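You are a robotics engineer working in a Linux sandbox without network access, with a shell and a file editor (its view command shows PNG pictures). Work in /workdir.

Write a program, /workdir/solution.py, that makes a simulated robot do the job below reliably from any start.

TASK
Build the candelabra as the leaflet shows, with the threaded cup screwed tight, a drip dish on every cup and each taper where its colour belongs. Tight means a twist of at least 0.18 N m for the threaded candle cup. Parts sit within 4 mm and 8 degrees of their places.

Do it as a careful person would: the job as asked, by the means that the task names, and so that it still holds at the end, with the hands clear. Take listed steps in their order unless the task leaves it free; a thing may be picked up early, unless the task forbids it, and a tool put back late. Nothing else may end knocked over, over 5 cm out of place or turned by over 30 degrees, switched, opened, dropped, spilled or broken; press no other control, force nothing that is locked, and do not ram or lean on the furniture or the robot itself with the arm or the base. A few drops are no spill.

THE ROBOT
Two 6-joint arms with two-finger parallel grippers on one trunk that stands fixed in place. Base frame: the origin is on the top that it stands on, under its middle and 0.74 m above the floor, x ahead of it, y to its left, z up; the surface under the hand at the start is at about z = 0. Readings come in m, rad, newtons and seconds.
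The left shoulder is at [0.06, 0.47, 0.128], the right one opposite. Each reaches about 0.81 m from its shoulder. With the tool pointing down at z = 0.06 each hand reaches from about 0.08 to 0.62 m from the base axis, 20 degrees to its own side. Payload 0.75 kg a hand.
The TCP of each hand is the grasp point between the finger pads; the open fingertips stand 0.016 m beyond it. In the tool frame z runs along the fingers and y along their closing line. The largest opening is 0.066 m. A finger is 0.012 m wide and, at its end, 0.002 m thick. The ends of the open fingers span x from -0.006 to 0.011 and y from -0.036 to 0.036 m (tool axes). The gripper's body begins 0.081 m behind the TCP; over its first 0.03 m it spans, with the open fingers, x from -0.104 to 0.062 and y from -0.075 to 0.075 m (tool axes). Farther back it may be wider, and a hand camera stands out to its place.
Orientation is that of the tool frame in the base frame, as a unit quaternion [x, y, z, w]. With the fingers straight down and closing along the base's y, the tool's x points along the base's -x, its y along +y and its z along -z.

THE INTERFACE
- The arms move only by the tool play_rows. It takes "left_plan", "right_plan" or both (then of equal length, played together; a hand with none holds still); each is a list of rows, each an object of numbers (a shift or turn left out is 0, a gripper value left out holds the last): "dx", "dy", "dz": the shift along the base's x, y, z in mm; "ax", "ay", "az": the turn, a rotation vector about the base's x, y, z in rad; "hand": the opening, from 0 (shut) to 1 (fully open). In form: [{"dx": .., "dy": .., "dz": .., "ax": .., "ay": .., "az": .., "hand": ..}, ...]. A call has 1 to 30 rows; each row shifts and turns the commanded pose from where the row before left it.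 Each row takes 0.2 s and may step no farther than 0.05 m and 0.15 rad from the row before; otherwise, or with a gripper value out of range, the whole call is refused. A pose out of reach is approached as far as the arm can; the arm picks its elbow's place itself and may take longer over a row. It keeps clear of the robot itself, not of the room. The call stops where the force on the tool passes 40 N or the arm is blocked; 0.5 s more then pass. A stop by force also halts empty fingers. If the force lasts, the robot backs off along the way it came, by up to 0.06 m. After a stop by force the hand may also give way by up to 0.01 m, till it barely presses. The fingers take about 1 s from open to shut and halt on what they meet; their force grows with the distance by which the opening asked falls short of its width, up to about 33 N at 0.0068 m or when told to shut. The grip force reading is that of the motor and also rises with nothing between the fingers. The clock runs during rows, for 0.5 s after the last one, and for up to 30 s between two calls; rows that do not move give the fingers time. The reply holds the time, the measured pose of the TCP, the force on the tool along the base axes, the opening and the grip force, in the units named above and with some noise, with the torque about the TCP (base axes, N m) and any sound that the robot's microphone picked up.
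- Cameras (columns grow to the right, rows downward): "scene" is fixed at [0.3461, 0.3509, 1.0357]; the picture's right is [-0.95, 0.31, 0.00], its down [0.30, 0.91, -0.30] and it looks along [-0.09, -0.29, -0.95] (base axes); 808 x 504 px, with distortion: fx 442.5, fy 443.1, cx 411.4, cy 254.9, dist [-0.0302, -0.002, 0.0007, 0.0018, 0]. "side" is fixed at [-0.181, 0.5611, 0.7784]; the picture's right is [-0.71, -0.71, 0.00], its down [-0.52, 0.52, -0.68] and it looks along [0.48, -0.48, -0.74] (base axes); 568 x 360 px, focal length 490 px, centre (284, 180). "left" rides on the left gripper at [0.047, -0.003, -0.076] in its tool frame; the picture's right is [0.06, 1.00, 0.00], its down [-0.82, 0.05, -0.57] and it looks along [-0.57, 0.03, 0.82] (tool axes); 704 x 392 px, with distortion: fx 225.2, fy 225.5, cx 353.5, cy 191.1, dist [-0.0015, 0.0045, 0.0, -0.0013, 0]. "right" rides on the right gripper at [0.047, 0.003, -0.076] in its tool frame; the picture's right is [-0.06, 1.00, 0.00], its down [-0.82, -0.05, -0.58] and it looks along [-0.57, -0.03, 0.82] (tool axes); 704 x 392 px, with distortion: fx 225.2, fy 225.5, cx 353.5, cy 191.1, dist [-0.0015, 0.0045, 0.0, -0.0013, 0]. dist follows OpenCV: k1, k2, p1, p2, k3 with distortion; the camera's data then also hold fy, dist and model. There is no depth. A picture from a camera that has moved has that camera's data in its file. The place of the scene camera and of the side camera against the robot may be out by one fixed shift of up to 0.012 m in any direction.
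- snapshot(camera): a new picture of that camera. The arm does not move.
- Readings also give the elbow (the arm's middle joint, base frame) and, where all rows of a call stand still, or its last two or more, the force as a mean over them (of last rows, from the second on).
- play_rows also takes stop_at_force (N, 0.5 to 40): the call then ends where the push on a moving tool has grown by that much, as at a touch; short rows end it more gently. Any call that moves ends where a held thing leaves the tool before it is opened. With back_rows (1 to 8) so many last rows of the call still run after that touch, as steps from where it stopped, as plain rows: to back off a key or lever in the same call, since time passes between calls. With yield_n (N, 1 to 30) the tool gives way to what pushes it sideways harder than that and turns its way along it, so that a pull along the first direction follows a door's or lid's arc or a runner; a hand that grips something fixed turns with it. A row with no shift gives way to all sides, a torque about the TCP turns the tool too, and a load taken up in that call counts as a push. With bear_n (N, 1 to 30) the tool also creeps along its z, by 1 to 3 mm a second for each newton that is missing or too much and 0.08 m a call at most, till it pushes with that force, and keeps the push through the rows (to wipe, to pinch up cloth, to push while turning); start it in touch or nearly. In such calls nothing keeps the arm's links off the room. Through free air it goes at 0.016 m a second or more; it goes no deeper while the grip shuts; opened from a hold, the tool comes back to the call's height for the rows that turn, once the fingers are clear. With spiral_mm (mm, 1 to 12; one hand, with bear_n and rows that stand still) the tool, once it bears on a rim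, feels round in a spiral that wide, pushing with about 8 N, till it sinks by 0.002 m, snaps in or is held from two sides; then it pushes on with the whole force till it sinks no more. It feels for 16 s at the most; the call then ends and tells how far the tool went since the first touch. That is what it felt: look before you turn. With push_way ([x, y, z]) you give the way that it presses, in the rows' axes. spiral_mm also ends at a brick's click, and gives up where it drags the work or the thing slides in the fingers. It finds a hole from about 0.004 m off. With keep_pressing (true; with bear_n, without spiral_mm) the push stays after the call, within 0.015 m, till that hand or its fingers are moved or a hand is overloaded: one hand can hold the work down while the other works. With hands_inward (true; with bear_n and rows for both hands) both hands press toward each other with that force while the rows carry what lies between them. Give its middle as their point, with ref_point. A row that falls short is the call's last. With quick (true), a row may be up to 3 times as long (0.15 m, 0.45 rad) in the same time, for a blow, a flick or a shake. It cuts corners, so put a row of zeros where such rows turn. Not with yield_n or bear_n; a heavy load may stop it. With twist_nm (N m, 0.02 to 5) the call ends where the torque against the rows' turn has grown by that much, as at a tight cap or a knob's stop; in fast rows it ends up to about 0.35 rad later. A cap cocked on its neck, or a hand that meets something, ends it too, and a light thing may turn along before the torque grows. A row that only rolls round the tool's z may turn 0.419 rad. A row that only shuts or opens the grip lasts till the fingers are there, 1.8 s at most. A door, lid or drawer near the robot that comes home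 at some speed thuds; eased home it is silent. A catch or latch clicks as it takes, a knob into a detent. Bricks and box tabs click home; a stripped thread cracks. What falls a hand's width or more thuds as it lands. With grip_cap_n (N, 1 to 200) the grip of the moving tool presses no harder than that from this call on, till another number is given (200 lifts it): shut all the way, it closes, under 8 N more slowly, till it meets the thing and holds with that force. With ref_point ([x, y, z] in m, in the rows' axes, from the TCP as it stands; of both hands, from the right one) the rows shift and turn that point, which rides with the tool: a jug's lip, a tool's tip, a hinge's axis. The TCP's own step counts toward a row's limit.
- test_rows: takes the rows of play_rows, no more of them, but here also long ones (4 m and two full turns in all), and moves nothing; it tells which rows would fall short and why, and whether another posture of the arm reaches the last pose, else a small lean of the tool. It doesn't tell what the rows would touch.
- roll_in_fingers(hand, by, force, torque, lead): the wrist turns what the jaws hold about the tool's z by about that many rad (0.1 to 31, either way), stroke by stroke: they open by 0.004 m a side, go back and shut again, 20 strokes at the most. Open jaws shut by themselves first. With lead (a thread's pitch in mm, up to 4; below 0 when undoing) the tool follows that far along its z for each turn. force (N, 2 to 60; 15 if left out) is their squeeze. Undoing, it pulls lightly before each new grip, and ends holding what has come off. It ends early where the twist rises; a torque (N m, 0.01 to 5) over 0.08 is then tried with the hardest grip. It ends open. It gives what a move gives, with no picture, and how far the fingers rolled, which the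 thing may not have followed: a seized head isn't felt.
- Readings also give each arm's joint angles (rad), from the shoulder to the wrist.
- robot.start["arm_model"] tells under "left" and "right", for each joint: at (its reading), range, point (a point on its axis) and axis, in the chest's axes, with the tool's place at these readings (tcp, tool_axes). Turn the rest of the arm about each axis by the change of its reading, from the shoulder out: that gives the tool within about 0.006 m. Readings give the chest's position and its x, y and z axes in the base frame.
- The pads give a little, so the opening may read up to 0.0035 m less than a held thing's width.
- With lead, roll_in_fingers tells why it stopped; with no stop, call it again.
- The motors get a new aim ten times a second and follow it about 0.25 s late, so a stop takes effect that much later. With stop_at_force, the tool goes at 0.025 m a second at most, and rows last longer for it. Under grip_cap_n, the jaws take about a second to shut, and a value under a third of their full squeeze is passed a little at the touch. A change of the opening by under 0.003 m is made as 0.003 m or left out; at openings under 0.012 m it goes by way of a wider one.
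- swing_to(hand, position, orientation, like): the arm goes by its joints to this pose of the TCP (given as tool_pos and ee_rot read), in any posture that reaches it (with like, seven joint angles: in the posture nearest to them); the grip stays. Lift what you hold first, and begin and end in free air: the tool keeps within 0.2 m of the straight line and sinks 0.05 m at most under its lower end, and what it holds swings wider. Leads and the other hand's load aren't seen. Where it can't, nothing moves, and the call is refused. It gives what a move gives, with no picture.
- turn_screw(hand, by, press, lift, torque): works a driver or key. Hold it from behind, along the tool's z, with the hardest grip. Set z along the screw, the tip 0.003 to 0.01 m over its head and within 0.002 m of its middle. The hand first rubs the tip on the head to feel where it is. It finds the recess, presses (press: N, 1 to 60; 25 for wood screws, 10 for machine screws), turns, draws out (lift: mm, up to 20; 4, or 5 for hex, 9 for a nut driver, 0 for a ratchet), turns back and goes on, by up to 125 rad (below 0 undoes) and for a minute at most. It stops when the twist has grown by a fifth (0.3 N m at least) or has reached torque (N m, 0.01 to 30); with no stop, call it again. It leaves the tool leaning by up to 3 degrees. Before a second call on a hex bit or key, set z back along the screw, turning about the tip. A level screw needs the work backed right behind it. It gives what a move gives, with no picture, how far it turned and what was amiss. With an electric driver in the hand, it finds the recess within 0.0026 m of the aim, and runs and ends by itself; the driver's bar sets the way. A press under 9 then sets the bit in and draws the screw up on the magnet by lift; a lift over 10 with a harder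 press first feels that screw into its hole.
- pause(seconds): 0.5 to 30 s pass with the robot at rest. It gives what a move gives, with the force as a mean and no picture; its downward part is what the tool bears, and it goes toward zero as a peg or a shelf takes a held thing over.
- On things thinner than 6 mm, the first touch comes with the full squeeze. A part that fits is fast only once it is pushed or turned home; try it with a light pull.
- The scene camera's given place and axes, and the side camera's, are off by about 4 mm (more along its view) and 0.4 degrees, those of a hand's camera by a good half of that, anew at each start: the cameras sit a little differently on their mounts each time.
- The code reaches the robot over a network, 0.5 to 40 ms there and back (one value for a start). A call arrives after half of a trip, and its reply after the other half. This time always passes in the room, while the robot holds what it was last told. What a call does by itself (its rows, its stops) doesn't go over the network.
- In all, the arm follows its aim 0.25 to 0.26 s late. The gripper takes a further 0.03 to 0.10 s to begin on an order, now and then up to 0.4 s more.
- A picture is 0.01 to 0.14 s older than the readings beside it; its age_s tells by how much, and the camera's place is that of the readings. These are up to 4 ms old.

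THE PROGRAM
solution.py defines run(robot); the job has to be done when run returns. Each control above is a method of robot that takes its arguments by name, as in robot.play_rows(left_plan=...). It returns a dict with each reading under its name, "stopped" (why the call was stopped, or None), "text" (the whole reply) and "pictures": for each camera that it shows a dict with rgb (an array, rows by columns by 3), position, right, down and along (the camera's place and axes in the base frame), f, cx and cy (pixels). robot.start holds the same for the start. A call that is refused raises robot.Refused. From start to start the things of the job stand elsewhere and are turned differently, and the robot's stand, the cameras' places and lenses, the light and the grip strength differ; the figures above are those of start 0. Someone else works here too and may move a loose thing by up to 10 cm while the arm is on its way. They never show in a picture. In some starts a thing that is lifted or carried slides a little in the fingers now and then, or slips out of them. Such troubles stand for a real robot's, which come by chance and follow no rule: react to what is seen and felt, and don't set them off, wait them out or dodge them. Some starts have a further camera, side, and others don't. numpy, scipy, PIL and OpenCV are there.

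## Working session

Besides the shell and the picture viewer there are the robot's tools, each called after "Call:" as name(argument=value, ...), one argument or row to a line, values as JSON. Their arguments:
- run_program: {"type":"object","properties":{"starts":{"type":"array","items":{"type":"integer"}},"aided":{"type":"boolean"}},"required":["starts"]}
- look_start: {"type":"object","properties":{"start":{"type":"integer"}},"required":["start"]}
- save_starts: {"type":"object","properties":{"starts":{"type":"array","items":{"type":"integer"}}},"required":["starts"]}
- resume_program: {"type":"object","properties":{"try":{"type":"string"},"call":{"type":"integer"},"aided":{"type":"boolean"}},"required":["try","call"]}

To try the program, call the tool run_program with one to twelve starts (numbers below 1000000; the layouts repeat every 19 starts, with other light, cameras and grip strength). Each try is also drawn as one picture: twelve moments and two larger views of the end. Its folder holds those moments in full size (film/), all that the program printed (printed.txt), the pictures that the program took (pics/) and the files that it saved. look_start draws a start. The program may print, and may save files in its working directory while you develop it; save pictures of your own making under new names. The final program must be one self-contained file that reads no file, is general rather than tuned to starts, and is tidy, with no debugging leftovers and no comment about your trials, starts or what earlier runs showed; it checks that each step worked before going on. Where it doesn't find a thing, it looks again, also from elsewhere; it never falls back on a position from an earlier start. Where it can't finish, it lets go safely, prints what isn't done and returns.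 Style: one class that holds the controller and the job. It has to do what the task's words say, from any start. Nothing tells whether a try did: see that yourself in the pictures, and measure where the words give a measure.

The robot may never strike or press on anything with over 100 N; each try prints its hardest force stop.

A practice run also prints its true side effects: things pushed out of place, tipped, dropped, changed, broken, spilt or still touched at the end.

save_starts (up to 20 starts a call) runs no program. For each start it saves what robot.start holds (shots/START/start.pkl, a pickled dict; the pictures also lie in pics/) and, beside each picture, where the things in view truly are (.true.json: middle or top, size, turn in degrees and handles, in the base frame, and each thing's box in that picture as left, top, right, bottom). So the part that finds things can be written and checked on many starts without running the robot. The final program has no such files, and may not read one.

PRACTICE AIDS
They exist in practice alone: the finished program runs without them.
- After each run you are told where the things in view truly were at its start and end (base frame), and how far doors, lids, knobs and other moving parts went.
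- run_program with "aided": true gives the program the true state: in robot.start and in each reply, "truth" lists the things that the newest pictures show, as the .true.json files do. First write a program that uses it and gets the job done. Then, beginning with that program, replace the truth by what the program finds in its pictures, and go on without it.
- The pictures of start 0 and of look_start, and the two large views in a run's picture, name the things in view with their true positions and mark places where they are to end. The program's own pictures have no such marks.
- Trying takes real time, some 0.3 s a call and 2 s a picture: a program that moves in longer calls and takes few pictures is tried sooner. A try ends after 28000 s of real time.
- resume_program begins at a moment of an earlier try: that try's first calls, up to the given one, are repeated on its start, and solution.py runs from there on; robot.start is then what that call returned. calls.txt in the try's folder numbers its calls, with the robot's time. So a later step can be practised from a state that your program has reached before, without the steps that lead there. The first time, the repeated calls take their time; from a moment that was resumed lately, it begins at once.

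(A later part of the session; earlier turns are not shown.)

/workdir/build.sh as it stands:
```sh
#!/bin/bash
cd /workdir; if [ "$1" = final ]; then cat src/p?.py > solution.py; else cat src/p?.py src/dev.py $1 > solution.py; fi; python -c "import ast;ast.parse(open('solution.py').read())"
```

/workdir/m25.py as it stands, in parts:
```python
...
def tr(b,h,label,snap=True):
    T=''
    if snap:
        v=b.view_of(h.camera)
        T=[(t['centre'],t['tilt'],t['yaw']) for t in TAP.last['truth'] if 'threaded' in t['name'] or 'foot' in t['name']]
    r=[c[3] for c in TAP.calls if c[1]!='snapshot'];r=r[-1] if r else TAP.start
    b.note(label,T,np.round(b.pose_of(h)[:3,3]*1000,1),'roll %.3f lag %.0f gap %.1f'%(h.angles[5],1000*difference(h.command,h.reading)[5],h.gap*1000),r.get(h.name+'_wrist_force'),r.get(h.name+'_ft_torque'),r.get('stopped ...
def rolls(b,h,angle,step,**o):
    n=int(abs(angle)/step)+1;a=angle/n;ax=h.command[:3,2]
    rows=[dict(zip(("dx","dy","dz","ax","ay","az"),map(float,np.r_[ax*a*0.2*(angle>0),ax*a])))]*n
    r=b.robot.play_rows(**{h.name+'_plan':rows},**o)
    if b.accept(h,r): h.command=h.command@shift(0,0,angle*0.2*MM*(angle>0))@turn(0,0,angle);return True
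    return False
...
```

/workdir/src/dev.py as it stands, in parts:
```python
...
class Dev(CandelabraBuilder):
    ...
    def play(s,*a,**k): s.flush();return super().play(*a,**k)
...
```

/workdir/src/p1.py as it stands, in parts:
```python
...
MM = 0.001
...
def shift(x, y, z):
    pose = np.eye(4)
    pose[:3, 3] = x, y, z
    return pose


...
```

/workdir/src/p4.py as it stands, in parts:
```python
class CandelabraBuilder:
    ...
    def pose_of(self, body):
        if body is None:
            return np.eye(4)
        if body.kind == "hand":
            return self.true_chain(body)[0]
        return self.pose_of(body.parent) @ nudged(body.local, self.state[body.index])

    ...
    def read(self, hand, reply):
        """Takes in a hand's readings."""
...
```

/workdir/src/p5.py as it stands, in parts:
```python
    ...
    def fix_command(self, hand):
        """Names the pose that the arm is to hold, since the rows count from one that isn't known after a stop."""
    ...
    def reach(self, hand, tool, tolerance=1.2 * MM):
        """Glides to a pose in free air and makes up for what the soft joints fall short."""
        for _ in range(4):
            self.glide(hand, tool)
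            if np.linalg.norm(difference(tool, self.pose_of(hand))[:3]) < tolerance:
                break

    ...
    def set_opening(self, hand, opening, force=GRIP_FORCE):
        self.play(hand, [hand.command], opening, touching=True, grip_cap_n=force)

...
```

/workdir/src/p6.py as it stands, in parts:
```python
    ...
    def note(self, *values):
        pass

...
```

```bash
cd /workdir && grep -v "^   look" runs/025_start12/log.txt | sed 's/  */ /g' | cut -c1-210 | head -70
```

```text
187 295s line [0.1 -0.4 -8.3 | 0.0 -0.0 0.3]
188 297s trim [-1.4 -1.3 -2.0 | -0.0 -0.1 0.3]
189 299s trim [-0.8 -0.4 -0.1 | 0.0 -0.1 0.4]
190 300s trim [0.1 -0.1 0.0 | 0.0 -0.1 0.5]
191 300s line [0.2 0.0 -0.4 | 0.1 -0.1 0.5]
192 302s down [0.4 -0.1 -10.7 | 0.0 0.0 0.0]
193 302s down [0.9 -0.6 -10.2 | 0.0 0.0 0.0]
193 302s lowered 0 [0.9 -0.6 -10.2 | 0.4 0.2 0.4]
194 302s looked 0 [0.8 -0.5 -10.4 | 0.1 -0.0 0.5]
196 304s line [0.9 -1.0 -13.0 | 1.0 0.6 0.5]
197 306s trim [-0.1 -0.0 -4.4 | 0.8 0.4 0.5]
198 308s trim [-0.5 -0.4 0.5 | 0.5 0.3 0.5]
199 310s trim [0.2 -0.2 3.2 | 0.3 0.1 0.6]
200 311s trim [-0.1 0.1 -3.0 | 0.7 0.4 0.6]
201 313s trim [0.0 -0.0 0.6 | 0.5 0.3 0.6]
202 313s line [0.1 -0.0 0.6 | 0.5 0.2 0.6]
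203 314s down [0.5 -0.4 -5.3 | 0.0 0.0 0.0]
204 315s down [0.2 -0.3 -4.8 | 0.0 0.0 0.0]
205 316s down [-0.1 -0.0 -4.7 | 0.0 0.0 0.0]
206 317s down [-0.3 0.2 -4.6 | 0.0 0.0 0.0]
206 317s lowered 1 [-0.3 0.2 -4.6 | 1.4 1.0 0.8]
207 317s looked 1 [-0.1 -0.0 -4.8 | 0.6 0.5 0.7]
208 317s at thread [([0.366, 0.061, 0.085], 0, 13.0), ([0.366, 0.061, 0.186], 0, -169.0)] [362.2, 67.5, 205.4] roll 0.115 lag 1 gap 26.2 [7.7, -8.0, 12.8] [0.19, 0.14, -0.03] None None
210 320s stroke [([0.366, 0.062, 0.085], 0, 13.0), ([0.366, 0.062, 0.186], 0, 46.0)] [365.0, 66.3, 203.0] roll 2.689 lag -12 gap 26.2 [10.6, -11.1, 9.0] [0.06, -0.09, 0.04] None None
213 324s back [([0.366, 0.061, 0.085], 0, 13.0), ([0.366, 0.061, 0.185], 0, 46.0)] [361.7, 69.0, 200.2] roll -2.681 lag 14 gap 40.2 [2.6, -4.0, 1.7] [0.09, 0.0, -0.02] None None
214 326s shut [362.9, 69.6, 200.2] roll -2.692 lag -1 gap 27.7 [-1.9, 3.5, -0.1] [-0.06, -0.16, 0.02] None None
216 331s stroke [([0.365, 0.062, 0.086], 1, 13.0), ([0.364, 0.063, 0.185], 1, 120.0)] [363.7, 67.2, 199.3] roll 2.684 lag -16 gap 26.5 [8.3, -10.3, 4.7] [0.14, -0.01, 0.01] None None
219 335s back [([0.365, 0.061, 0.085], 0, 13.0), ([0.365, 0.061, 0.184], 0, 118.0)] [361.9, 68.9, 197.3] roll -2.682 lag 12 gap 39.5 [-2.7, 4.3, -2.2] [-0.14, -0.07, 0.04] None None
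220 337s shut [362.7, 69.4, 197.3] roll -2.695 lag -4 gap 27.7 [-0.7, 2.3, -0.5] [-0.05, 0.05, -0.02] None None
222 342s stroke [([0.365, 0.062, 0.085], 0, 13.0), ([0.365, 0.062, 0.184], 0, -169.0)] [363.6, 66.6, 196.2] roll 2.690 lag -14 gap 26.5 [7.9, -10.7, 5.3] [0.15, 0.02, 0.06] None None
225 346s back [([0.365, 0.061, 0.085], 0, 13.0), ([0.365, 0.061, 0.184], 0, -25.0)] [362.3, 67.7, 195.4] roll -2.689 lag 7 gap 39.5 [-0.2, -0.1, 0.3] [-0.11, -0.1, 0.03] None None
226 347s shut [362.7, 68.6, 195.1] roll -2.698 lag -4 gap 37.0 [-2.7, 4.9, -0.4] [-0.15, -0.15, 0.01] None None
228 352s stroke [([0.364, 0.062, 0.086], 1, 12.0), ([0.363, 0.063, 0.184], 1, 33.0)] [362.6, 67.6, 193.2] roll 2.690 lag -13 gap 37.0 [2.7, -4.4, 0.1] [-0.01, -0.01, 0.06] None None
231 357s back [([0.365, 0.061, 0.085], 0, 12.0), ([0.365, 0.061, 0.183], 0, -172.0)] [361.7, 67.7, 193.3] roll -2.685 lag 9 gap 40.0 [3.8, -3.9, 1.9] [0.08, 0.02, -0.01] None None
232 358s shut [362.3, 68.0, 192.4] roll -2.697 lag -4 gap 37.1 [6.8, -7.9, 8.5] [0.17, 0.13, 0.0] None None
234 364s stroke [([0.364, 0.061, 0.085], 0, 12.0), ([0.364, 0.061, 0.182], 0, -125.0)] [360.6, 67.0, 193.0] roll 2.694 lag -9 gap 37.0 [-1.3, -0.2, 0.6] [-0.25, -0.1, 0.04] None None
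237 368s back [([0.364, 0.061, 0.085], 0, 12.0), ([0.364, 0.061, 0.183], 0, 58.0)] [361.0, 67.8, 192.9] roll -2.688 lag 11 gap 40.0 [-2.3, 3.4, -2.2] [-0.14, -0.08, 0.0] None None
238 369s shut [361.5, 68.3, 192.9] roll -2.697 lag 1 gap 37.3 [-3.9, 4.0, 0.0] [-0.15, -0.11, 0.04] None None
240 376s stroke [([0.364, 0.061, 0.085], 0, 12.0), ([0.364, 0.061, 0.182], 0, 121.0)] [361.0, 66.5, 192.4] roll 2.690 lag -8 gap 37.1 [2.3, -3.8, 1.4] [-0.15, -0.02, 0.06] None None
243 380s back [([0.364, 0.061, 0.085], 0, 12.0), ([0.364, 0.061, 0.182], 0, -133.0)] [361.0, 67.7, 192.2] roll -2.687 lag 9 gap 40.0 [-1.4, 1.9, -1.4] [-0.1, -0.09, 0.03] None None
244 381s shut [361.3, 67.8, 192.2] roll -2.696 lag 2 gap 37.0 [-2.7, 2.2, 0.3] [-0.18, -0.06, 0.06] None None
245 384s accept stopped in row 8 (left hand): the held thing left the tool; the commanded pose is now the measured one
246 384s stroke [([0.364, 0.061, 0.085], 0, 12.0), ([0.364, 0.061, 0.182], 0, 165.0)] [363.1, 66.5, 194.1] roll -1.260 lag 0 gap 26.5 [-0.6, -1.3, -0.3] [0.15, 0.05, -0.04] stopped in row 8 (left hand): the hel
249 386s slow [([0.364, 0.061, 0.085], 0, 12.0), ([0.364, 0.061, 0.182], 0, 164.0)] [363.2, 66.2, 194.0] roll -1.238 lag -7 gap 26.2 [3.2, -5.3, 3.8] [0.34, 0.25, 0.07] None None
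251 386s slow [([0.364, 0.061, 0.085], 0, 12.0), ([0.364, 0.061, 0.182], 0, 162.0)] [363.2, 66.2, 194.0] roll -1.205 lag -3 gap 26.2 [-1.3, -1.4, 1.0] [0.2, 0.13, 0.07] None None
253 387s slow [([0.364, 0.061, 0.085], 0, 12.0), ([0.364, 0.061, 0.182], 0, 161.0)] [363.3, 66.1, 194.0] roll -1.184 lag -12 gap 26.2 [4.9, -6.1, 2.5] [0.33, 0.26, 0.03] None None
255 388s slow [([0.364, 0.061, 0.085], 0, 12.0), ([0.364, 0.061, 0.182], 0, 159.0)] [363.2, 66.0, 194.0] roll -1.155 lag -11 gap 26.2 [4.1, -5.7, 2.3] [0.32, 0.25, 0.03] None None
257 389s slow [([0.364, 0.061, 0.085], 0, 12.0), ([0.364, 0.061, 0.182], 0, 157.0)] [363.1, 66.0, 194.1] roll -1.123 lag -8 gap 26.2 [-3.5, 3.1, -2.1] [-0.08, -0.3, 0.08] None None
259 389s slow [([0.364, 0.061, 0.085], 0, 11.0), ([0.364, 0.061, 0.182], 0, 156.0)] [363.3, 66.0, 194.2] roll -1.093 lag -6 gap 26.2 [4.3, -6.5, 1.7] [0.37, 0.21, 0.06] None None
261 390s slow [([0.364, 0.061, 0.085], 0, 11.0), ([0.364, 0.061, 0.182], 0, 154.0)] [363.4, 65.9, 194.2] roll -1.058 lag -1 gap 26.3 [-4.8, 6.5, -3.6] [-0.18, -0.35, 0.1] None None
263 391s slow [([0.364, 0.061, 0.085], 0, 11.0), ([0.364, 0.061, 0.182], 0, 152.0)] [363.5, 65.8, 194.2] roll -1.035 lag -8 gap 26.2 [5.8, -8.4, 4.0] [0.28, 0.2, 0.05] None None
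265 392s slow [([0.364, 0.061, 0.085], 0, 11.0), ([0.364, 0.061, 0.182], 0, 150.0)] [363.4, 65.7, 194.2] roll -1.002 lag -3 gap 26.2 [7.0, -10.6, 7.6] [0.45, 0.18, 0.05] None None
267 392s slow [([0.364, 0.061, 0.085], 0, 11.0), ([0.364, 0.061, 0.182], 0, 149.0)] [363.4, 65.7, 194.2] roll -0.977 lag -8 gap 26.3 [3.9, -6.1, 2.6] [0.3, -0.11, 0.08] None None
269 393s slow [([0.364, 0.061, 0.085], 0, 11.0), ([0.364, 0.061, 0.182], 0, 147.0)] [363.4, 65.7, 194.2] roll -0.945 lag -5 gap 26.3 [7.5, -11.4, 7.6] [0.52, 0.2, 0.04] None None
271 394s slow [([0.364, 0.061, 0.085], 0, 11.0), ([0.364, 0.061, 0.182], 0, 146.0)] [363.4, 65.6, 194.2] roll -0.919 lag -8 gap 26.3 [0.5, -2.3, 0.3] [0.2, -0.22, 0.09] None None
273 395s slow [([0.364, 0.061, 0.085], 0, 11.0), ([0.364, 0.061, 0.182], 0, 144.0)] [363.3, 65.6, 194.2] roll -0.887 lag -5 gap 26.3 [0.2, -2.4, 0.6] [0.15, -0.26, 0.08] None None
275 395s slow [([0.364, 0.061, 0.085], 0, 11.0), ([0.364, 0.061, 0.182], 0, 142.0)] [363.2, 65.6, 194.2] roll -0.861 lag -8 gap 26.3 [1.8, -3.4, 0.3] [0.27, -0.22, 0.08] None None
277 396s slow [([0.364, 0.061, 0.085], 0, 11.0), ([0.364, 0.061, 0.182], 0, 141.0)] [363.2, 65.6, 194.2] roll -0.827 lag -3 gap 26.3 [3.6, -5.4, 2.2] [0.41, 0.14, 0.05] None None
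279 397s slow [([0.363, 0.061, 0.085], 0, 11.0), ([0.363, 0.061, 0.182], 0, 139.0)] [363.1, 65.6, 194.3] roll -0.798 lag -4 gap 26.3 [-3.8, 2.8, -1.0] [0.06, -0.33, 0.07] None None
279 397s Traceback (most recent call last):
 File "solution.py", line 1711, in run
 del b.survey;AGAIN(b)
 ~~~~~^^^
 File "solution.py", line 1754, in AGAIN
 b.seat(h,step,place)
 ~~~~~~^^^^^^^^^^^^^^
 File "solution.py", line 1546, in seat
 self.tighten(hand, step)
 ~~~~~~~~~~~~^^^^^^^^^^^^
 File "solution.py", line 1751, in tighten
```

```bash
cd /workdir && tail -3 runs/025_start12/calls.txt | cut -c1-200; cat > m26.py <<'E'
exec(open('/workdir/m25.py').read().split('def AGAIN')[0])
RESUME=('/workdir/runs/025_start12/end.pkl',279)
def AGAIN(b):
    h=b.hands[0];h.grasp=None
    b.set_opening(h,40);b.play(h,[shift(0,0,8*MM)@h.command]);b.fix_command(h);tr(b,h,'up');b.set_opening(h,0,200)
    n=0
    for k in range(70):
        rolls(b,h,0.089 if n==0 else 0.029,0.03);r=TAP.last;tz=r['left_ft_torque'][2];n+=tz>0.12
        tr(b,h,'slow',k%3==0 or n>0)
        if n>22 or h.angles[5]>2.8: break
E
./build.sh m26.py
```

```text
277 396.2 s snapshot
278 396.9 s play_rows
279 396.9 s snapshot
```

Call:
resume_program(
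  try="025_start12",
  call=279,
  aided=true,
)

```text
start 12: the program ran to its end; ended at 448 s after 60 calls; force stops 0; side effects: candelabra cup is still touched; picture: runs/026_start12/film.png
truly, at the start (base frame, m): candelabra foot middle [0.366, 0.061, 0.085], turned 13.0 degrees; long candelabra arm middle [0.249, 0.325, 0.023], turned -92.0 degrees; china bead middle [0.416, 0.382, 0.012], turned 119.0 degrees; short candelabra arm middle [0.327, 0.294, 0.023], turned -90.0 degrees; china collar middle [0.449, 0.21, 0.005], turned -178.0 degrees; drip dish middle [0.093, 0.011, 0.006], turned 78.0 degrees; blue taper middle [0.42, -0.071, 0.068], turned 0.0 degrees; drip dish middle [0.521, -0.065, 0.006], turned 108.0 degrees; blue taper middle [0.42, -0.227, 0.068], turned 0.0 degrees; drip dish middle [0.224, -0.161, 0.006], turned 119.0 degrees; pink taper middle [0.42, -0.279, 0.068], turned 0.0 degrees; drip dish middle [0.276, -0.259, 0.006], turned -84.0 degrees; pink taper middle [0.42, -0.123, 0.068], turned 0.0 degrees; drip dish middle [0.633, -0.189, 0.006], turned 132.0 degrees; cream taper middle [0.42, -0.175, 0.068], turned 0.0 degrees; threaded candle cup middle [0.097, 0.232, 0.019], turned 130.0 degrees
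truly, at the end (base frame, m): candelabra foot middle [0.363, 0.061, 0.085], turned 11.0 degrees; long candelabra arm middle [0.363, 0.062, 0.111], turned -170.0 degrees; china bead middle [0.363, 0.062, 0.118], turned 51.0 degrees; short candelabra arm middle [0.363, 0.061, 0.153], turned -79.0 degrees; china collar middle [0.363, 0.061, 0.153], turned 153.0 degrees; drip dish middle [0.093, 0.011, 0.006], turned 78.0 degrees; blue taper middle [0.42, -0.071, 0.068], turned 0.0 degrees; drip dish middle [0.521, -0.065, 0.006], turned 108.0 degrees; blue taper middle [0.42, -0.227, 0.068], turned 0.0 degrees; drip dish middle [0.224, -0.161, 0.006], turned 119.0 degrees; pink taper middle [0.42, -0.279, 0.068], turned 0.0 degrees; drip dish middle [0.276, -0.259, 0.006], turned -84.0 degrees; pink taper middle [0.42, -0.123, 0.068], turned 0.0 degrees; drip dish middle [0.633, -0.189, 0.006], turned 132.0 degrees; cream taper middle [0.42, -0.175, 0.068], turned 0.0 degrees; threaded candle cup middle [0.363, 0.061, 0.181], turned -70.0 degrees
```

```bash
cd /workdir && grep -v "^   look" runs/026_start12/log.txt | sed 's/  */ /g; s/None//g; s/0\.\([0-9][0-9][0-9]\)/\1/g' | cut -c1-170 | tail -32; grep -i -n "click\|crack\|sound\|heard" runs/026_start12/*.txt | head
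```

```text
299 413s slow [361.4, 64.8, 204.6] roll 174 lag -10 gap 26.0 [0.3, -0.4, -0.4] [-0.22, -0.04, 0.09]  
300 414s slow [361.4, 64.8, 204.6] roll 267 lag -5 gap 26.0 [7.1, -9.9, 4.6] [0.28, 0.11, 0.04]  
302 415s slow [([363, 061, 085], 0, 11.0), ([363, 061, 182], 0, 72.0)] [361.2, 64.8, 204.6] roll 358 lag -3 gap 26.0 [7.9, -11.3, 7.9] [0.31, 0.09, 0.05]  
303 417s slow [360.8, 64.8, 204.6] roll 438 lag -11 gap 26.0 [-1.3, -0.9, -0.3] [-0.2, 0.02, 0.08]  
304 418s slow [360.8, 64.8, 204.6] roll 532 lag -6 gap 26.0 [6.4, -10.3, 6.3] [0.28, 0.13, 0.0]  
306 419s slow [([363, 061, 085], 0, 11.0), ([363, 061, 182], 0, 57.0)] [360.6, 64.9, 204.6] roll 617 lag -10 gap 26.0 [0.9, -1.5, -0.6] [-0.17, 0.08, 0.07]  
307 420s slow [360.6, 64.9, 204.6] roll 710 lag -6 gap 26.0 [0.1, -1.4, -0.5] [-0.2, 0.07, 0.05]  
308 421s slow [360.4, 64.9, 204.6] roll 798 lag -7 gap 26.0 [-0.4, -1.2, -0.3] [-0.22, 0.04, 0.04]  
310 422s slow [([363, 061, 085], 0, 11.0), ([363, 061, 182], 0, 42.0)] [360.3, 65.0, 204.6] roll 889 lag -5 gap 26.0 [-4.0, 3.6, -4.7] [-0.34, -0.03, 0.04]  
311 423s slow [360.3, 65.1, 204.6] roll 980 lag -4 gap 26.0 [3.5, -6.8, 1.6] [0.29, 0.2, 0.05]  
312 425s slow [360.1, 65.4, 204.7] roll 1.066 lag -6 gap 26.0 [-4.6, 3.8, -6.0] [-0.32, -0.01, 0.09]  
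314 426s slow [([363, 061, 085], 0, 11.0), ([363, 061, 182], 0, 27.0)] [360.1, 65.4, 204.6] roll 1.154 lag -8 gap 26.0 [-1.7, -0.5, -1.1] [-0.12, 0.1, 0.03]  
315 427s slow [360.1, 65.4, 204.7] roll 1.245 lag -4 gap 26.0 [6.6, -9.5, 9.6] [0.31, 0.34, 0.04]  
316 428s slow [360.0, 65.5, 204.6] roll 1.336 lag -4 gap 26.0 [1.7, -4.4, 0.8] [0.11, 0.08, 0.05]  
318 429s slow [([363, 061, 085], 0, 11.0), ([363, 061, 182], 0, 12.0)] [360.0, 65.7, 204.6] roll 1.424 lag -5 gap 26.0 [-0.9, -3.3, -0.4] [-0.11, 0.08, 0.03]  
319 430s slow [359.8, 66.1, 204.7] roll 1.510 lag -8 gap 26.0 [-4.6, 4.7, -6.3] [-0.11, 0.08, 0.07]  
320 432s slow [359.9, 65.9, 204.6] roll 1.604 lag -2 gap 26.0 [-0.3, -1.2, 0.0] [0.04, 0.02, 0.03]  
322 433s slow [([363, 061, 085], 0, 11.0), ([363, 061, 182], 0, -4.0)] [359.8, 66.1, 204.6] roll 1.689 lag -7 gap 26.0 [-0.2, -3.1, 0.8] [0.19, 0.18, 0.05]  
323 434s slow [359.8, 66.2, 204.6] roll 1.782 lag -3 gap 26.0 [-3.3, 1.2, -0.8] [0.07, 0.12, 0.02]  
324 435s slow [359.8, 66.2, 204.6] roll 1.871 lag -3 gap 26.0 [-1.8, 0.6, 0.5] [0.15, 0.05, 0.07]  
326 436s slow [([363, 061, 085], 0, 11.0), ([363, 061, 181], 0, -19.0)] [359.8, 66.3, 204.6] roll 1.956 lag -7 gap 26.0 [-2.1, -0.1, 0.5] [0.15, 0.01, 0.1]  
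327 438s slow [359.8, 66.3, 204.7] roll 2.041 lag -11 gap 26.0 [2.1, -4.1, 1.1] [0.24, 0.23, 0.05]  
328 439s slow [359.7, 66.4, 204.6] roll 2.131 lag -10 gap 26.0 [0.4, -2.1, 0.8] [0.26, 0.21, 0.0]  
330 440s slow [([363, 061, 085], 0, 11.0), ([363, 061, 181], 0, -34.0)] [359.7, 66.5, 204.6] roll 2.225 lag -4 gap 26.0 [-5.0, 3.1, -3.5] [0.08, -0.05, 0.1]  
331 441s slow [359.9, 66.5, 204.6] roll 2.309 lag -9 gap 26.0 [2.3, -4.7, -0.2] [0.27, 0.2, 0.02]  
332 442s slow [359.9, 66.7, 204.6] roll 2.400 lag -8 gap 26.0 [-7.4, 6.2, -6.3] [0.08, -0.06, 0.05]  
334 443s slow [([363, 061, 085], 0, 11.0), ([363, 061, 181], 0, -49.0)] [359.9, 66.7, 204.6] roll 2.488 lag -8 gap 26.0 [-4.2, 3.5, -2.0] [0.12, -0.04, 0.05]  
335 445s slow [360.0, 66.9, 204.5] roll 2.575 lag -10 gap 26.0 [-4.6, 2.7, -2.0] [-0.03, -0.16, 0.05]  
336 446s slow [360.0, 67.2, 204.4] roll 2.669 lag -5 gap 26.0 [-7.3, 8.4, -8.3] [-0.17, -0.19, 0.09]  
338 447s slow [([363, 061, 085], 0, 11.0), ([363, 061, 181], 0, -65.0)] [360.1, 67.2, 204.4] roll 2.752 lag -12 gap 26.0 [-4.4, 3.1, -0.6] [0.0, 0.04, 0.05]  
339 448s slow [360.2, 67.3, 204.4] roll 2.842 lag -11 gap 26.0 [-7.5, 9.0, -7.5] [-0.1, -0.11, 0.07]  
339 448s real 132 cpu 1
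```

```bash
cd /workdir && cat > m27.py <<'E'
exec(open('/workdir/m25.py').read().split('def AGAIN')[0])
RESUME=('/workdir/runs/026_start12/end.pkl',339)
def AGAIN(b):
    h=b.hands[0];h.grasp=None
    b.set_opening(h,40);rolls(b,h,-5.4,0.4);tr(b,h,'back');b.set_opening(h,0,200)
    n=0
    for k in range(110):
        rolls(b,h,0.059 if n==0 else 0.029,0.03);r=TAP.last;tz=r['left_ft_torque'][2];n+=tz>0.125
        if n or k%4==0: tr(b,h,'slow',n>0)
        if n>24 or h.angles[5]>2.8: break
E
./build.sh m27.py
```

```text
(no output)
```

Call:
resume_program(
  try="026_start12",
  call=339,
  aided=true,
)

```text
start 12: the program ran to its end; ended at 502 s after 96 calls; force stops 0; side effects: candelabra cup is still touched; picture: runs/027_start12/film.png
truly, at the start (base frame, m): candelabra foot middle [0.366, 0.061, 0.085], turned 13.0 degrees; long candelabra arm middle [0.249, 0.325, 0.023], turned -92.0 degrees; china bead middle [0.416, 0.382, 0.012], turned 119.0 degrees; short candelabra arm middle [0.327, 0.294, 0.023], turned -90.0 degrees; china collar middle [0.449, 0.21, 0.005], turned -178.0 degrees; drip dish middle [0.093, 0.011, 0.006], turned 78.0 degrees; blue taper middle [0.42, -0.071, 0.068], turned 0.0 degrees; drip dish middle [0.521, -0.065, 0.006], turned 108.0 degrees; blue taper middle [0.42, -0.227, 0.068], turned 0.0 degrees; drip dish middle [0.224, -0.161, 0.006], turned 119.0 degrees; pink taper middle [0.42, -0.279, 0.068], turned 0.0 degrees; drip dish middle [0.276, -0.259, 0.006], turned -84.0 degrees; pink taper middle [0.42, -0.123, 0.068], turned 0.0 degrees; drip dish middle [0.633, -0.189, 0.006], turned 132.0 degrees; cream taper middle [0.42, -0.175, 0.068], turned 0.0 degrees; threaded candle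 cup middle [0.097, 0.232, 0.019], turned 130.0 degrees
truly, at the end (base frame, m): candelabra foot middle [0.361, 0.061, 0.085], turned 9.0 degrees; long candelabra arm middle [0.361, 0.062, 0.111], turned -172.0 degrees; china bead middle [0.361, 0.062, 0.118], turned 49.0 degrees; short candelabra arm middle [0.361, 0.061, 0.153], turned -81.0 degrees; china collar middle [0.361, 0.061, 0.153], turned 151.0 degrees; drip dish middle [0.093, 0.011, 0.006], turned 78.0 degrees; blue taper middle [0.42, -0.071, 0.068], turned 0.0 degrees; drip dish middle [0.521, -0.065, 0.006], turned 108.0 degrees; blue taper middle [0.42, -0.227, 0.068], turned 0.0 degrees; drip dish middle [0.224, -0.161, 0.006], turned 119.0 degrees; pink taper middle [0.42, -0.279, 0.068], turned 0.0 degrees; drip dish middle [0.276, -0.259, 0.006], turned -84.0 degrees; pink taper middle [0.42, -0.123, 0.068], turned 0.0 degrees; drip dish middle [0.633, -0.189, 0.006], turned 132.0 degrees; cream taper middle [0.42, -0.175, 0.068], turned 0.0 degrees; threaded candle cup middle [0.361, 0.061, 0.181], turned 165.0 degrees
```

```bash
cd /workdir && grep -v "^   look" runs/027_start12/log.txt | sed 's/  */ /g; s/None//g; s/0\.\([0-9][0-9][0-9]\)/\1/g' | cut -c1-170 | tail -42
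```

```text
342 452s back [([363, 061, 085], 0, 11.0), ([363, 061, 181], 0, -70.0)] [361.8, 67.4, 207.0] roll -2.533 lag 12 gap 40.0 [-1.6, 2.7, -2.7] [-0.09, -0.08, 0.05]  
344 454s slow [361.2, 67.5, 207.5] roll -2.500 lag -13 gap 27.1 [-1.0, 0.3, 0.7] [0.1, 0.09, 0.04]  
348 458s slow [361.5, 67.4, 207.4] roll -2.264 lag -12 gap 27.1 [4.1, -6.7, 4.9] [0.29, 0.24, 0.09]  
352 462s slow [361.8, 67.1, 207.4] roll -2.026 lag -11 gap 27.1 [4.8, -6.3, 3.8] [0.38, 0.28, 0.05]  
356 465s slow [362.0, 67.0, 207.3] roll -1.796 lag -17 gap 27.1 [-2.8, 4.1, -0.9] [-0.03, 0.14, 0.05]  
360 469s slow [362.2, 66.6, 207.3] roll -1.557 lag -14 gap 27.1 [7.1, -8.8, 9.4] [0.4, 0.28, 0.04]  
364 472s slow [362.3, 66.4, 207.3] roll -1.320 lag -14 gap 27.1 [5.1, -7.0, 7.3] [0.49, 0.24, 0.02]  
368 476s slow [362.1, 66.0, 207.2] roll -1.086 lag -15 gap 27.2 [2.3, -4.6, -0.1] [0.14, -0.05, 0.12]  
371 478s slow [([363, 061, 085], 0, 11.0), ([363, 062, 181], 0, -161.0)] [361.8, 65.9, 207.3] roll -971 lag -19 gap 27.2 [-5.9, 6.9, -4.4] [-0.16, -0.14, 0.16]  
373 479s slow [([363, 061, 085], 0, 11.0), ([363, 062, 181], 0, -162.0)] [361.7, 66.0, 207.3] roll -946 lag -22 gap 27.1 [-6.0, 5.9, -5.5] [-0.24, -0.24, 0.12]  
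375 480s slow [([363, 061, 085], 0, 11.0), ([363, 062, 181], 0, -164.0)] [361.6, 65.9, 207.4] roll -912 lag -17 gap 27.1 [-6.2, 6.3, -3.6] [-0.13, -0.19, 0.14]  
377 480s slow [([363, 061, 085], 0, 11.0), ([363, 062, 181], 0, -166.0)] [361.6, 65.8, 207.3] roll -884 lag -18 gap 27.1 [-6.2, 5.5, -4.0] [-0.06, -0.14, 0.14]  
379 481s slow [([362, 061, 085], 0, 10.0), ([362, 062, 181], 0, -167.0)] [361.5, 66.0, 207.2] roll -856 lag -18 gap 27.1 [-6.0, 5.6, -3.7] [-0.19, -0.23, 0.14]  
381 482s slow [([362, 061, 085], 0, 10.0), ([362, 061, 181], 0, -169.0)] [361.4, 65.8, 207.2] roll -827 lag -17 gap 27.1 [2.5, -5.0, -0.5] [0.3, 0.19, 0.09]  
383 483s slow [([362, 061, 085], 0, 10.0), ([362, 061, 181], 0, -170.0)] [361.3, 65.7, 207.1] roll -802 lag -20 gap 27.1 [2.8, -5.2, 0.1] [0.25, 0.21, 0.11]  
385 483s slow [([362, 061, 085], 0, 10.0), ([362, 061, 181], 0, -172.0)] [361.3, 65.7, 207.1] roll -771 lag -19 gap 27.1 [-0.3, -1.8, -0.2] [0.13, 0.02, 0.12]  
387 484s slow [([362, 061, 085], 0, 10.0), ([362, 061, 181], 0, -174.0)] [361.3, 65.6, 207.1] roll -746 lag -24 gap 27.1 [3.2, -5.3, 0.4] [0.18, 0.25, 0.1]  
389 485s slow [([362, 061, 085], 0, 10.0), ([362, 061, 181], 0, -175.0)] [361.2, 65.6, 207.1] roll -715 lag -21 gap 27.1 [-4.4, 4.5, -4.5] [-0.17, -0.22, 0.19]  
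391 486s slow [([362, 061, 085], 0, 10.0), ([362, 061, 181], 0, -177.0)] [361.1, 65.5, 207.1] roll -689 lag -24 gap 27.1 [2.5, -4.9, -0.3] [0.21, 0.22, 0.18]  
393 486s slow [([362, 061, 085], 0, 10.0), ([362, 061, 181], 0, -178.0)] [361.0, 65.5, 207.1] roll -663 lag -27 gap 27.1 [-3.8, 1.9, -1.1] [-0.14, -0.18, 0.22]  
395 487s slow [([362, 061, 085], 0, 10.0), ([362, 061, 181], 0, 180.0)] [361.1, 65.3, 207.3] roll -627 lag -19 gap 27.2 [5.9, -10.1, 9.4] [0.49, 0.08, 0.16]  
397 488s slow [([361, 061, 085], 0, 9.0), ([361, 061, 181], 0, 178.0)] [360.3, 65.6, 207.2] roll -600 lag -22 gap 27.2 [-5.8, 5.0, -5.3] [-0.11, -0.27, 0.17]  
399 489s slow [([361, 061, 085], 0, 9.0), ([361, 061, 181], 0, 177.0)] [360.2, 65.5, 207.2] roll -576 lag -26 gap 27.2 [-1.7, 0.1, 0.0] [0.12, 0.06, 0.23]  
401 490s slow [([361, 061, 085], 0, 9.0), ([361, 061, 181], 0, 175.0)] [360.2, 65.4, 207.2] roll -546 lag -25 gap 27.2 [-4.4, 2.5, -0.9] [-0.05, -0.02, 0.18]  
403 490s slow [([361, 061, 085], 0, 9.0), ([361, 061, 181], 0, 173.0)] [360.1, 65.4, 207.2] roll -516 lag -23 gap 27.2 [-2.2, 1.4, 0.1] [-0.05, 0.03, 0.2]  
405 491s slow [([361, 061, 085], 0, 9.0), ([361, 061, 181], 0, 172.0)] [360.2, 65.3, 207.2] roll -493 lag -30 gap 27.2 [1.3, -4.9, 1.7] [0.07, 0.1, 0.22]  
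407 492s slow [([361, 061, 085], 0, 9.0), ([361, 061, 181], 0, 170.0)] [360.2, 65.3, 207.2] roll -464 lag -30 gap 27.2 [0.3, -4.0, -0.3] [0.07, 0.08, 0.29]  
409 493s slow [([361, 061, 085], 0, 9.0), ([361, 061, 181], 0, 169.0)] [360.2, 65.3, 207.2] roll -436 lag -30 gap 27.2 [-0.3, -4.4, -0.5] [0.06, 0.09, 0.25]  
411 493s slow [([361, 061, 085], 0, 9.0), ([361, 061, 181], 0, 167.0)] [360.0, 65.3, 207.2] roll -409 lag -33 gap 27.2 [0.6, -4.4, -0.3] [0.06, 0.05, 0.27]  
413 494s slow [([361, 061, 085], 0, 9.0), ([361, 061, 181], 0, 166.0)] [360.0, 65.4, 207.1] roll -380 lag -32 gap 27.2 [-2.7, 0.0, -0.1] [0.02, -0.07, 0.31]  
415 495s slow [([361, 061, 085], 0, 9.0), ([361, 061, 181], 0, 166.0)] [360.0, 65.2, 207.2] roll -352 lag -32 gap 27.2 [0.2, -3.4, 0.6] [0.07, -0.07, 0.3]  
417 496s slow [([361, 061, 085], 0, 9.0), ([361, 061, 181], 0, 166.0)] [360.1, 65.2, 207.1] roll -311 lag -22 gap 27.2 [6.6, -11.2, 9.6] [0.36, 0.1, 0.23]  
419 496s slow [([361, 061, 085], 0, 9.0), ([361, 061, 181], 0, 166.0)] [360.0, 65.2, 207.1] roll -289 lag -29 gap 27.2 [0.9, -3.7, -0.7] [0.03, 0.0, 0.21]  
421 497s slow [([361, 061, 085], 0, 9.0), ([361, 061, 181], 0, 165.0)] [359.7, 65.3, 207.2] roll -254 lag -23 gap 27.1 [-6.3, 6.8, -3.9] [-0.11, -0.13, 0.23]  
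423 498s slow [([361, 061, 085], 0, 9.0), ([361, 061, 181], 0, 165.0)] [359.5, 65.3, 207.2] roll -229 lag -26 gap 27.1 [-7.8, 6.7, -4.7] [-0.09, -0.15, 0.18]  
425 499s slow [([361, 061, 085], 0, 9.0), ([361, 061, 181], 0, 165.0)] [359.5, 65.3, 207.3] roll -195 lag -21 gap 27.0 [-4.3, 0.9, 1.2] [-0.04, -0.13, 0.13]  
427 499s slow [([361, 061, 085], 0, 9.0), ([361, 061, 181], 0, 165.0)] [359.4, 65.3, 207.3] roll -163 lag -18 gap 26.9 [-4.2, 1.1, 0.5] [0.0, -0.12, 0.15]  
429 500s slow [([361, 061, 085], 0, 9.0), ([361, 061, 181], 0, 165.0)] [359.4, 65.3, 207.4] roll -128 lag -12 gap 26.6 [-3.1, 1.1, 1.2] [-0.06, -0.13, 0.09]  
431 501s slow [([361, 061, 085], 0, 9.0), ([361, 061, 181], 0, 165.0)] [359.3, 65.4, 207.4] roll -105 lag -17 gap 26.6 [-6.9, 6.5, -3.6] [-0.14, -0.12, 0.07]  
433 502s slow [([361, 061, 085], 0, 9.0), ([361, 061, 181], 0, 165.0)] [359.3, 65.4, 207.3] roll -062 lag -4 gap 26.2 [6.0, -9.0, 9.7] [0.35, 0.04, 0.01]  
435 502s slow [([361, 061, 085], 0, 9.0), ([361, 061, 181], 0, 165.0)] [359.2, 65.5, 207.3] roll -047 lag -18 gap 26.2 [-6.0, 4.5, -3.3] [-0.13, -0.23, 0.13]  
435 502s real 172 cpu 2
```

```bash
cd /workdir && cat > m28.py <<'E'
exec(open('/workdir/m25.py').read().split('def AGAIN')[0])
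RESUME=('/workdir/runs/027_start12/end.pkl',435)
def AGAIN(b):
    h=b.hands[0];h.grasp=None
    for dz in (6,9):
        b.set_opening(h,55);rolls(b,h,-2.5-h.angles[5],0.4);b.reach(h,shift(0,0,-dz*MM)@b.pose_of(h));tr(b,h,'back');b.set_opening(h,0,200)
        for k in range(22):
            rolls(b,h,0.039,0.04);tr(b,h,'slow',k%4==3)
        b.note(list(TAP.calls[-1][3].keys()),TAP.calls[-1][3]['text'][-200:])
E
./build.sh m28.py
```

```text
(no output)
```

Call:
resume_program(
  try="027_start12",
  call=435,
  aided=true,
)

```text
start 12: the program ran to its end; ended at 551 s after 70 calls; force stops 0; side effects: candelabra cup is still touched; picture: runs/028_start12/film.png
truly, at the start (base frame, m): candelabra foot middle [0.366, 0.061, 0.085], turned 13.0 degrees; long candelabra arm middle [0.249, 0.325, 0.023], turned -92.0 degrees; china bead middle [0.416, 0.382, 0.012], turned 119.0 degrees; short candelabra arm middle [0.327, 0.294, 0.023], turned -90.0 degrees; china collar middle [0.449, 0.21, 0.005], turned -178.0 degrees; drip dish middle [0.093, 0.011, 0.006], turned 78.0 degrees; blue taper middle [0.42, -0.071, 0.068], turned 0.0 degrees; drip dish middle [0.521, -0.065, 0.006], turned 108.0 degrees; blue taper middle [0.42, -0.227, 0.068], turned 0.0 degrees; drip dish middle [0.224, -0.161, 0.006], turned 119.0 degrees; pink taper middle [0.42, -0.279, 0.068], turned 0.0 degrees; drip dish middle [0.276, -0.259, 0.006], turned -84.0 degrees; pink taper middle [0.42, -0.123, 0.068], turned 0.0 degrees; drip dish middle [0.633, -0.189, 0.006], turned 132.0 degrees; cream taper middle [0.42, -0.175, 0.068], turned 0.0 degrees; threaded candle cup middle [0.097, 0.232, 0.019], turned 130.0 degrees
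truly, at the end (base frame, m): candelabra foot middle [0.37, 0.07, 0.085], turned -3.0 degrees; long candelabra arm middle [0.369, 0.07, 0.111], turned 176.0 degrees; china bead middle [0.369, 0.07, 0.118], turned 36.0 degrees; short candelabra arm middle [0.37, 0.07, 0.153], turned -94.0 degrees; china collar middle [0.37, 0.07, 0.153], turned 138.0 degrees; drip dish middle [0.093, 0.011, 0.006], turned 78.0 degrees; blue taper middle [0.42, -0.071, 0.068], turned 0.0 degrees; drip dish middle [0.521, -0.065, 0.006], turned 108.0 degrees; blue taper middle [0.42, -0.227, 0.068], turned 0.0 degrees; drip dish middle [0.224, -0.161, 0.006], turned 119.0 degrees; pink taper middle [0.42, -0.279, 0.068], turned 0.0 degrees; drip dish middle [0.276, -0.259, 0.006], turned -84.0 degrees; pink taper middle [0.42, -0.123, 0.068], turned 0.0 degrees; drip dish middle [0.633, -0.189, 0.006], turned 132.0 degrees; cream taper middle [0.42, -0.175, 0.068], turned 0.0 degrees; threaded candle cup middle [0.37, 0.069, 0.181], turned 138.0 degrees
```

```bash
cd /workdir && grep -v "^   look" runs/028_start12/log.txt | sed 's/  */ /g; s/None//g; s/0\.\([0-9][0-9][0-9]\)/\1/g' | sed -E 's/\[[-0-9., ]*\] \[[-0-9.]*, [-0-9.]*, ([-0-9.]*)\] *$/tz \1/' | cut -c1-150 | tail -56
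```

```text
442 509s back [([361, 061, 085], 0, 9.0), ([361, 061, 181], 0, 165.0)] [361.8, 68.2, 198.1] roll -2.494 lag -9 gap 55.1 tz -0.04
444 511s slow [359.5, 67.1, 194.8] roll -2.481 lag -31 gap 26.2 tz 0.35
445 512s slow [359.5, 67.1, 194.7] roll -2.448 lag -36 gap 26.2 tz 0.38
446 513s slow [359.5, 67.1, 194.7] roll -2.410 lag -37 gap 26.2 tz 0.42
448 514s slow [([361, 061, 085], 0, 9.0), ([361, 061, 181], 0, 159.0)] [359.5, 67.0, 194.7] roll -2.375 lag -42 gap 26.2 tz 0.48
449 514s slow [359.6, 67.0, 194.7] roll -2.337 lag -42 gap 26.2 tz 0.55
450 515s slow [359.6, 67.0, 194.7] roll -2.300 lag -45 gap 26.3 tz 0.62
451 516s slow [359.7, 67.0, 194.6] roll -2.268 lag -51 gap 26.4 tz 0.62
453 516s slow [([361, 061, 085], 0, 9.0), ([361, 061, 181], 0, 154.0)] [359.5, 67.0, 194.6] roll -2.229 lag -51 gap 26.5 tz 0.66
454 517s slow [359.5, 66.5, 194.6] roll -2.182 lag -43 gap 26.8 tz 0.57
455 518s slow [359.2, 65.8, 194.7] roll -2.143 lag -42 gap 26.9 tz 0.54
456 518s slow [359.0, 65.3, 194.6] roll -2.104 lag -42 gap 27.0 tz 0.5
458 519s slow [([361, 062, 085], 0, 9.0), ([361, 062, 181], 0, 153.0)] [358.8, 65.0, 194.6] roll -2.061 lag -39 gap 27.2 tz 0.46
459 520s slow [358.4, 64.7, 194.7] roll -2.020 lag -35 gap 27.2 tz 0.42
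460 521s slow [358.0, 64.3, 194.8] roll -1.962 lag -14 gap 27.1 tz 0.15
461 522s slow [357.6, 63.9, 194.8] roll -1.925 lag -16 gap 26.6 tz 0.2
463 522s slow [([361, 062, 085], 0, 9.0), ([361, 062, 181], 0, 152.0)] [357.1, 63.6, 194.6] roll -1.891 lag -19 gap 26.5 tz 0.23
464 523s slow [356.6, 63.3, 194.6] roll -1.851 lag -17 gap 26.3 tz 0.26
465 524s slow [356.3, 62.9, 194.8] roll -1.814 lag -18 gap 26.2 tz 0.28
466 524s slow [355.8, 62.6, 194.8] roll -1.777 lag -20 gap 26.0 tz 0.35
468 525s slow [([361, 062, 085], 0, 8.0), ([361, 062, 181], 0, 152.0)] [355.5, 62.5, 194.8] roll -1.743 lag -24 gap 26.0 tz 0.4
469 526s slow [355.2, 62.2, 194.8] roll -1.709 lag -28 gap 26.0 tz 0.33
470 527s slow [354.7, 61.9, 194.8] roll -1.665 lag -22 gap 26.0 tz 0.39
470 527s ['stopped', 'text', 'time_s', 'left_tool_pos', 'left_ee_rot', 'left_wrist_force', 'left_ft_torque', 'left_finger_gap', 'left_gripper_force', 
left joints allow a turn about the tool's z of: [4.538, -1.396]
chest position: [-0002, 0.0, 1281]
chest axes: [[1.0, 0.0, 0001], [0.0, 1.0, 0.0], [-0001, 0.0, 1.0]]
477 533s back [([361, 062, 085], 0, 8.0), ([361, 062, 181], 0, 152.0)] [363.1, 67.7, 183.7] roll -2.485 lag -4 gap 55.0 tz -0.01
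479 535s slow [360.3, 66.6, 182.7] roll -2.467 lag -18 gap 36.6 tz 0.14
480 536s slow [361.7, 67.6, 182.5] roll -2.435 lag -29 gap 36.6 tz 0.37
481 536s slow [361.8, 67.7, 182.4] roll -2.426 lag -59 gap 36.6 tz 0.7
483 537s slow [([364, 063, 085], 0, 5.0), ([364, 063, 181], 0, 149.0)] [361.5, 66.8, 182.6] roll -2.378 lag -50 gap 36.7 tz 0.6
484 538s slow [361.4, 66.4, 182.6] roll -2.344 lag -54 gap 36.8 tz 0.68
485 539s slow [361.4, 65.8, 182.6] roll -2.300 lag -49 gap 36.8 tz 0.33
486 540s slow [360.9, 65.0, 182.6] roll -2.244 lag -31 gap 36.5 tz 0.36
488 540s slow [([364, 064, 085], 0, 5.0), ([364, 064, 181], 0, 148.0)] [360.5, 64.5, 182.6] roll -2.211 lag -36 gap 36.2 tz 0.44
489 541s slow [360.0, 63.9, 182.7] roll -2.177 lag -39 gap 36.2 tz 0.51
490 542s slow [359.7, 63.6, 182.7] roll -2.142 lag -42 gap 36.2 tz 0.55
491 542s slow [359.4, 63.3, 182.6] roll -2.108 lag -47 gap 36.2 tz 0.59
493 543s slow [([363, 064, 085], 0, 5.0), ([363, 064, 181], 0, 147.0)] [358.4, 62.6, 182.7] roll -2.040 lag -15 gap 35.8 tz 0.24
494 544s slow [358.0, 62.3, 182.7] roll -2.012 lag -25 gap 35.4 tz 0.4
495 545s slow [357.4, 61.8, 182.4] roll -1.961 lag -14 gap 34.9 tz 0.27
496 546s slow [356.7, 61.4, 182.6] roll -1.924 lag -13 gap 34.3 tz 0.2
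498 547s slow [([363, 064, 085], 0, 4.0), ([363, 064, 181], 0, 146.0)] [356.4, 61.0, 182.6] roll -1.890 lag -18 gap 34.1 tz 0.28
499 548s slow [355.5, 60.6, 182.6] roll -1.856 lag -21 gap 33.7 tz 0.35
500 548s slow [354.9, 60.3, 182.7] roll -1.815 lag -18 gap 33.1 tz 0.35
501 549s slow [356.1, 61.9, 182.9] roll -1.771 lag -15 gap 32.9 tz 0.29
503 550s slow [([366, 067, 085], 0, 1.0), ([367, 067, 181], 0, 142.0)] [357.3, 63.1, 182.7] roll -1.736 lag -23 gap 32.9 tz 0.34
504 551s slow [358.6, 64.3, 182.8] roll -1.695 lag -23 gap 32.8 tz 0.27
505 551s slow [359.6, 65.8, 183.1] roll -1.653 lag -23 gap 32.8 tz 0.28
505 551s ['stopped', 'text', 'time_s', 'left_tool_pos', 'left_ee_rot', 'left_wrist_force', 'left_ft_torque', 'left_finger_gap', 'left_gripper_force', 
left joints allow a turn about the tool's z of: [4.538, -1.396]
chest position: [-0002, 0.0, 1281]
chest axes: [[1.0, 0.0, 0001], [0.0, 1.0, 0.0], [-0001, 0.0, 1.0]]
505 551s real 111 cpu 1
```

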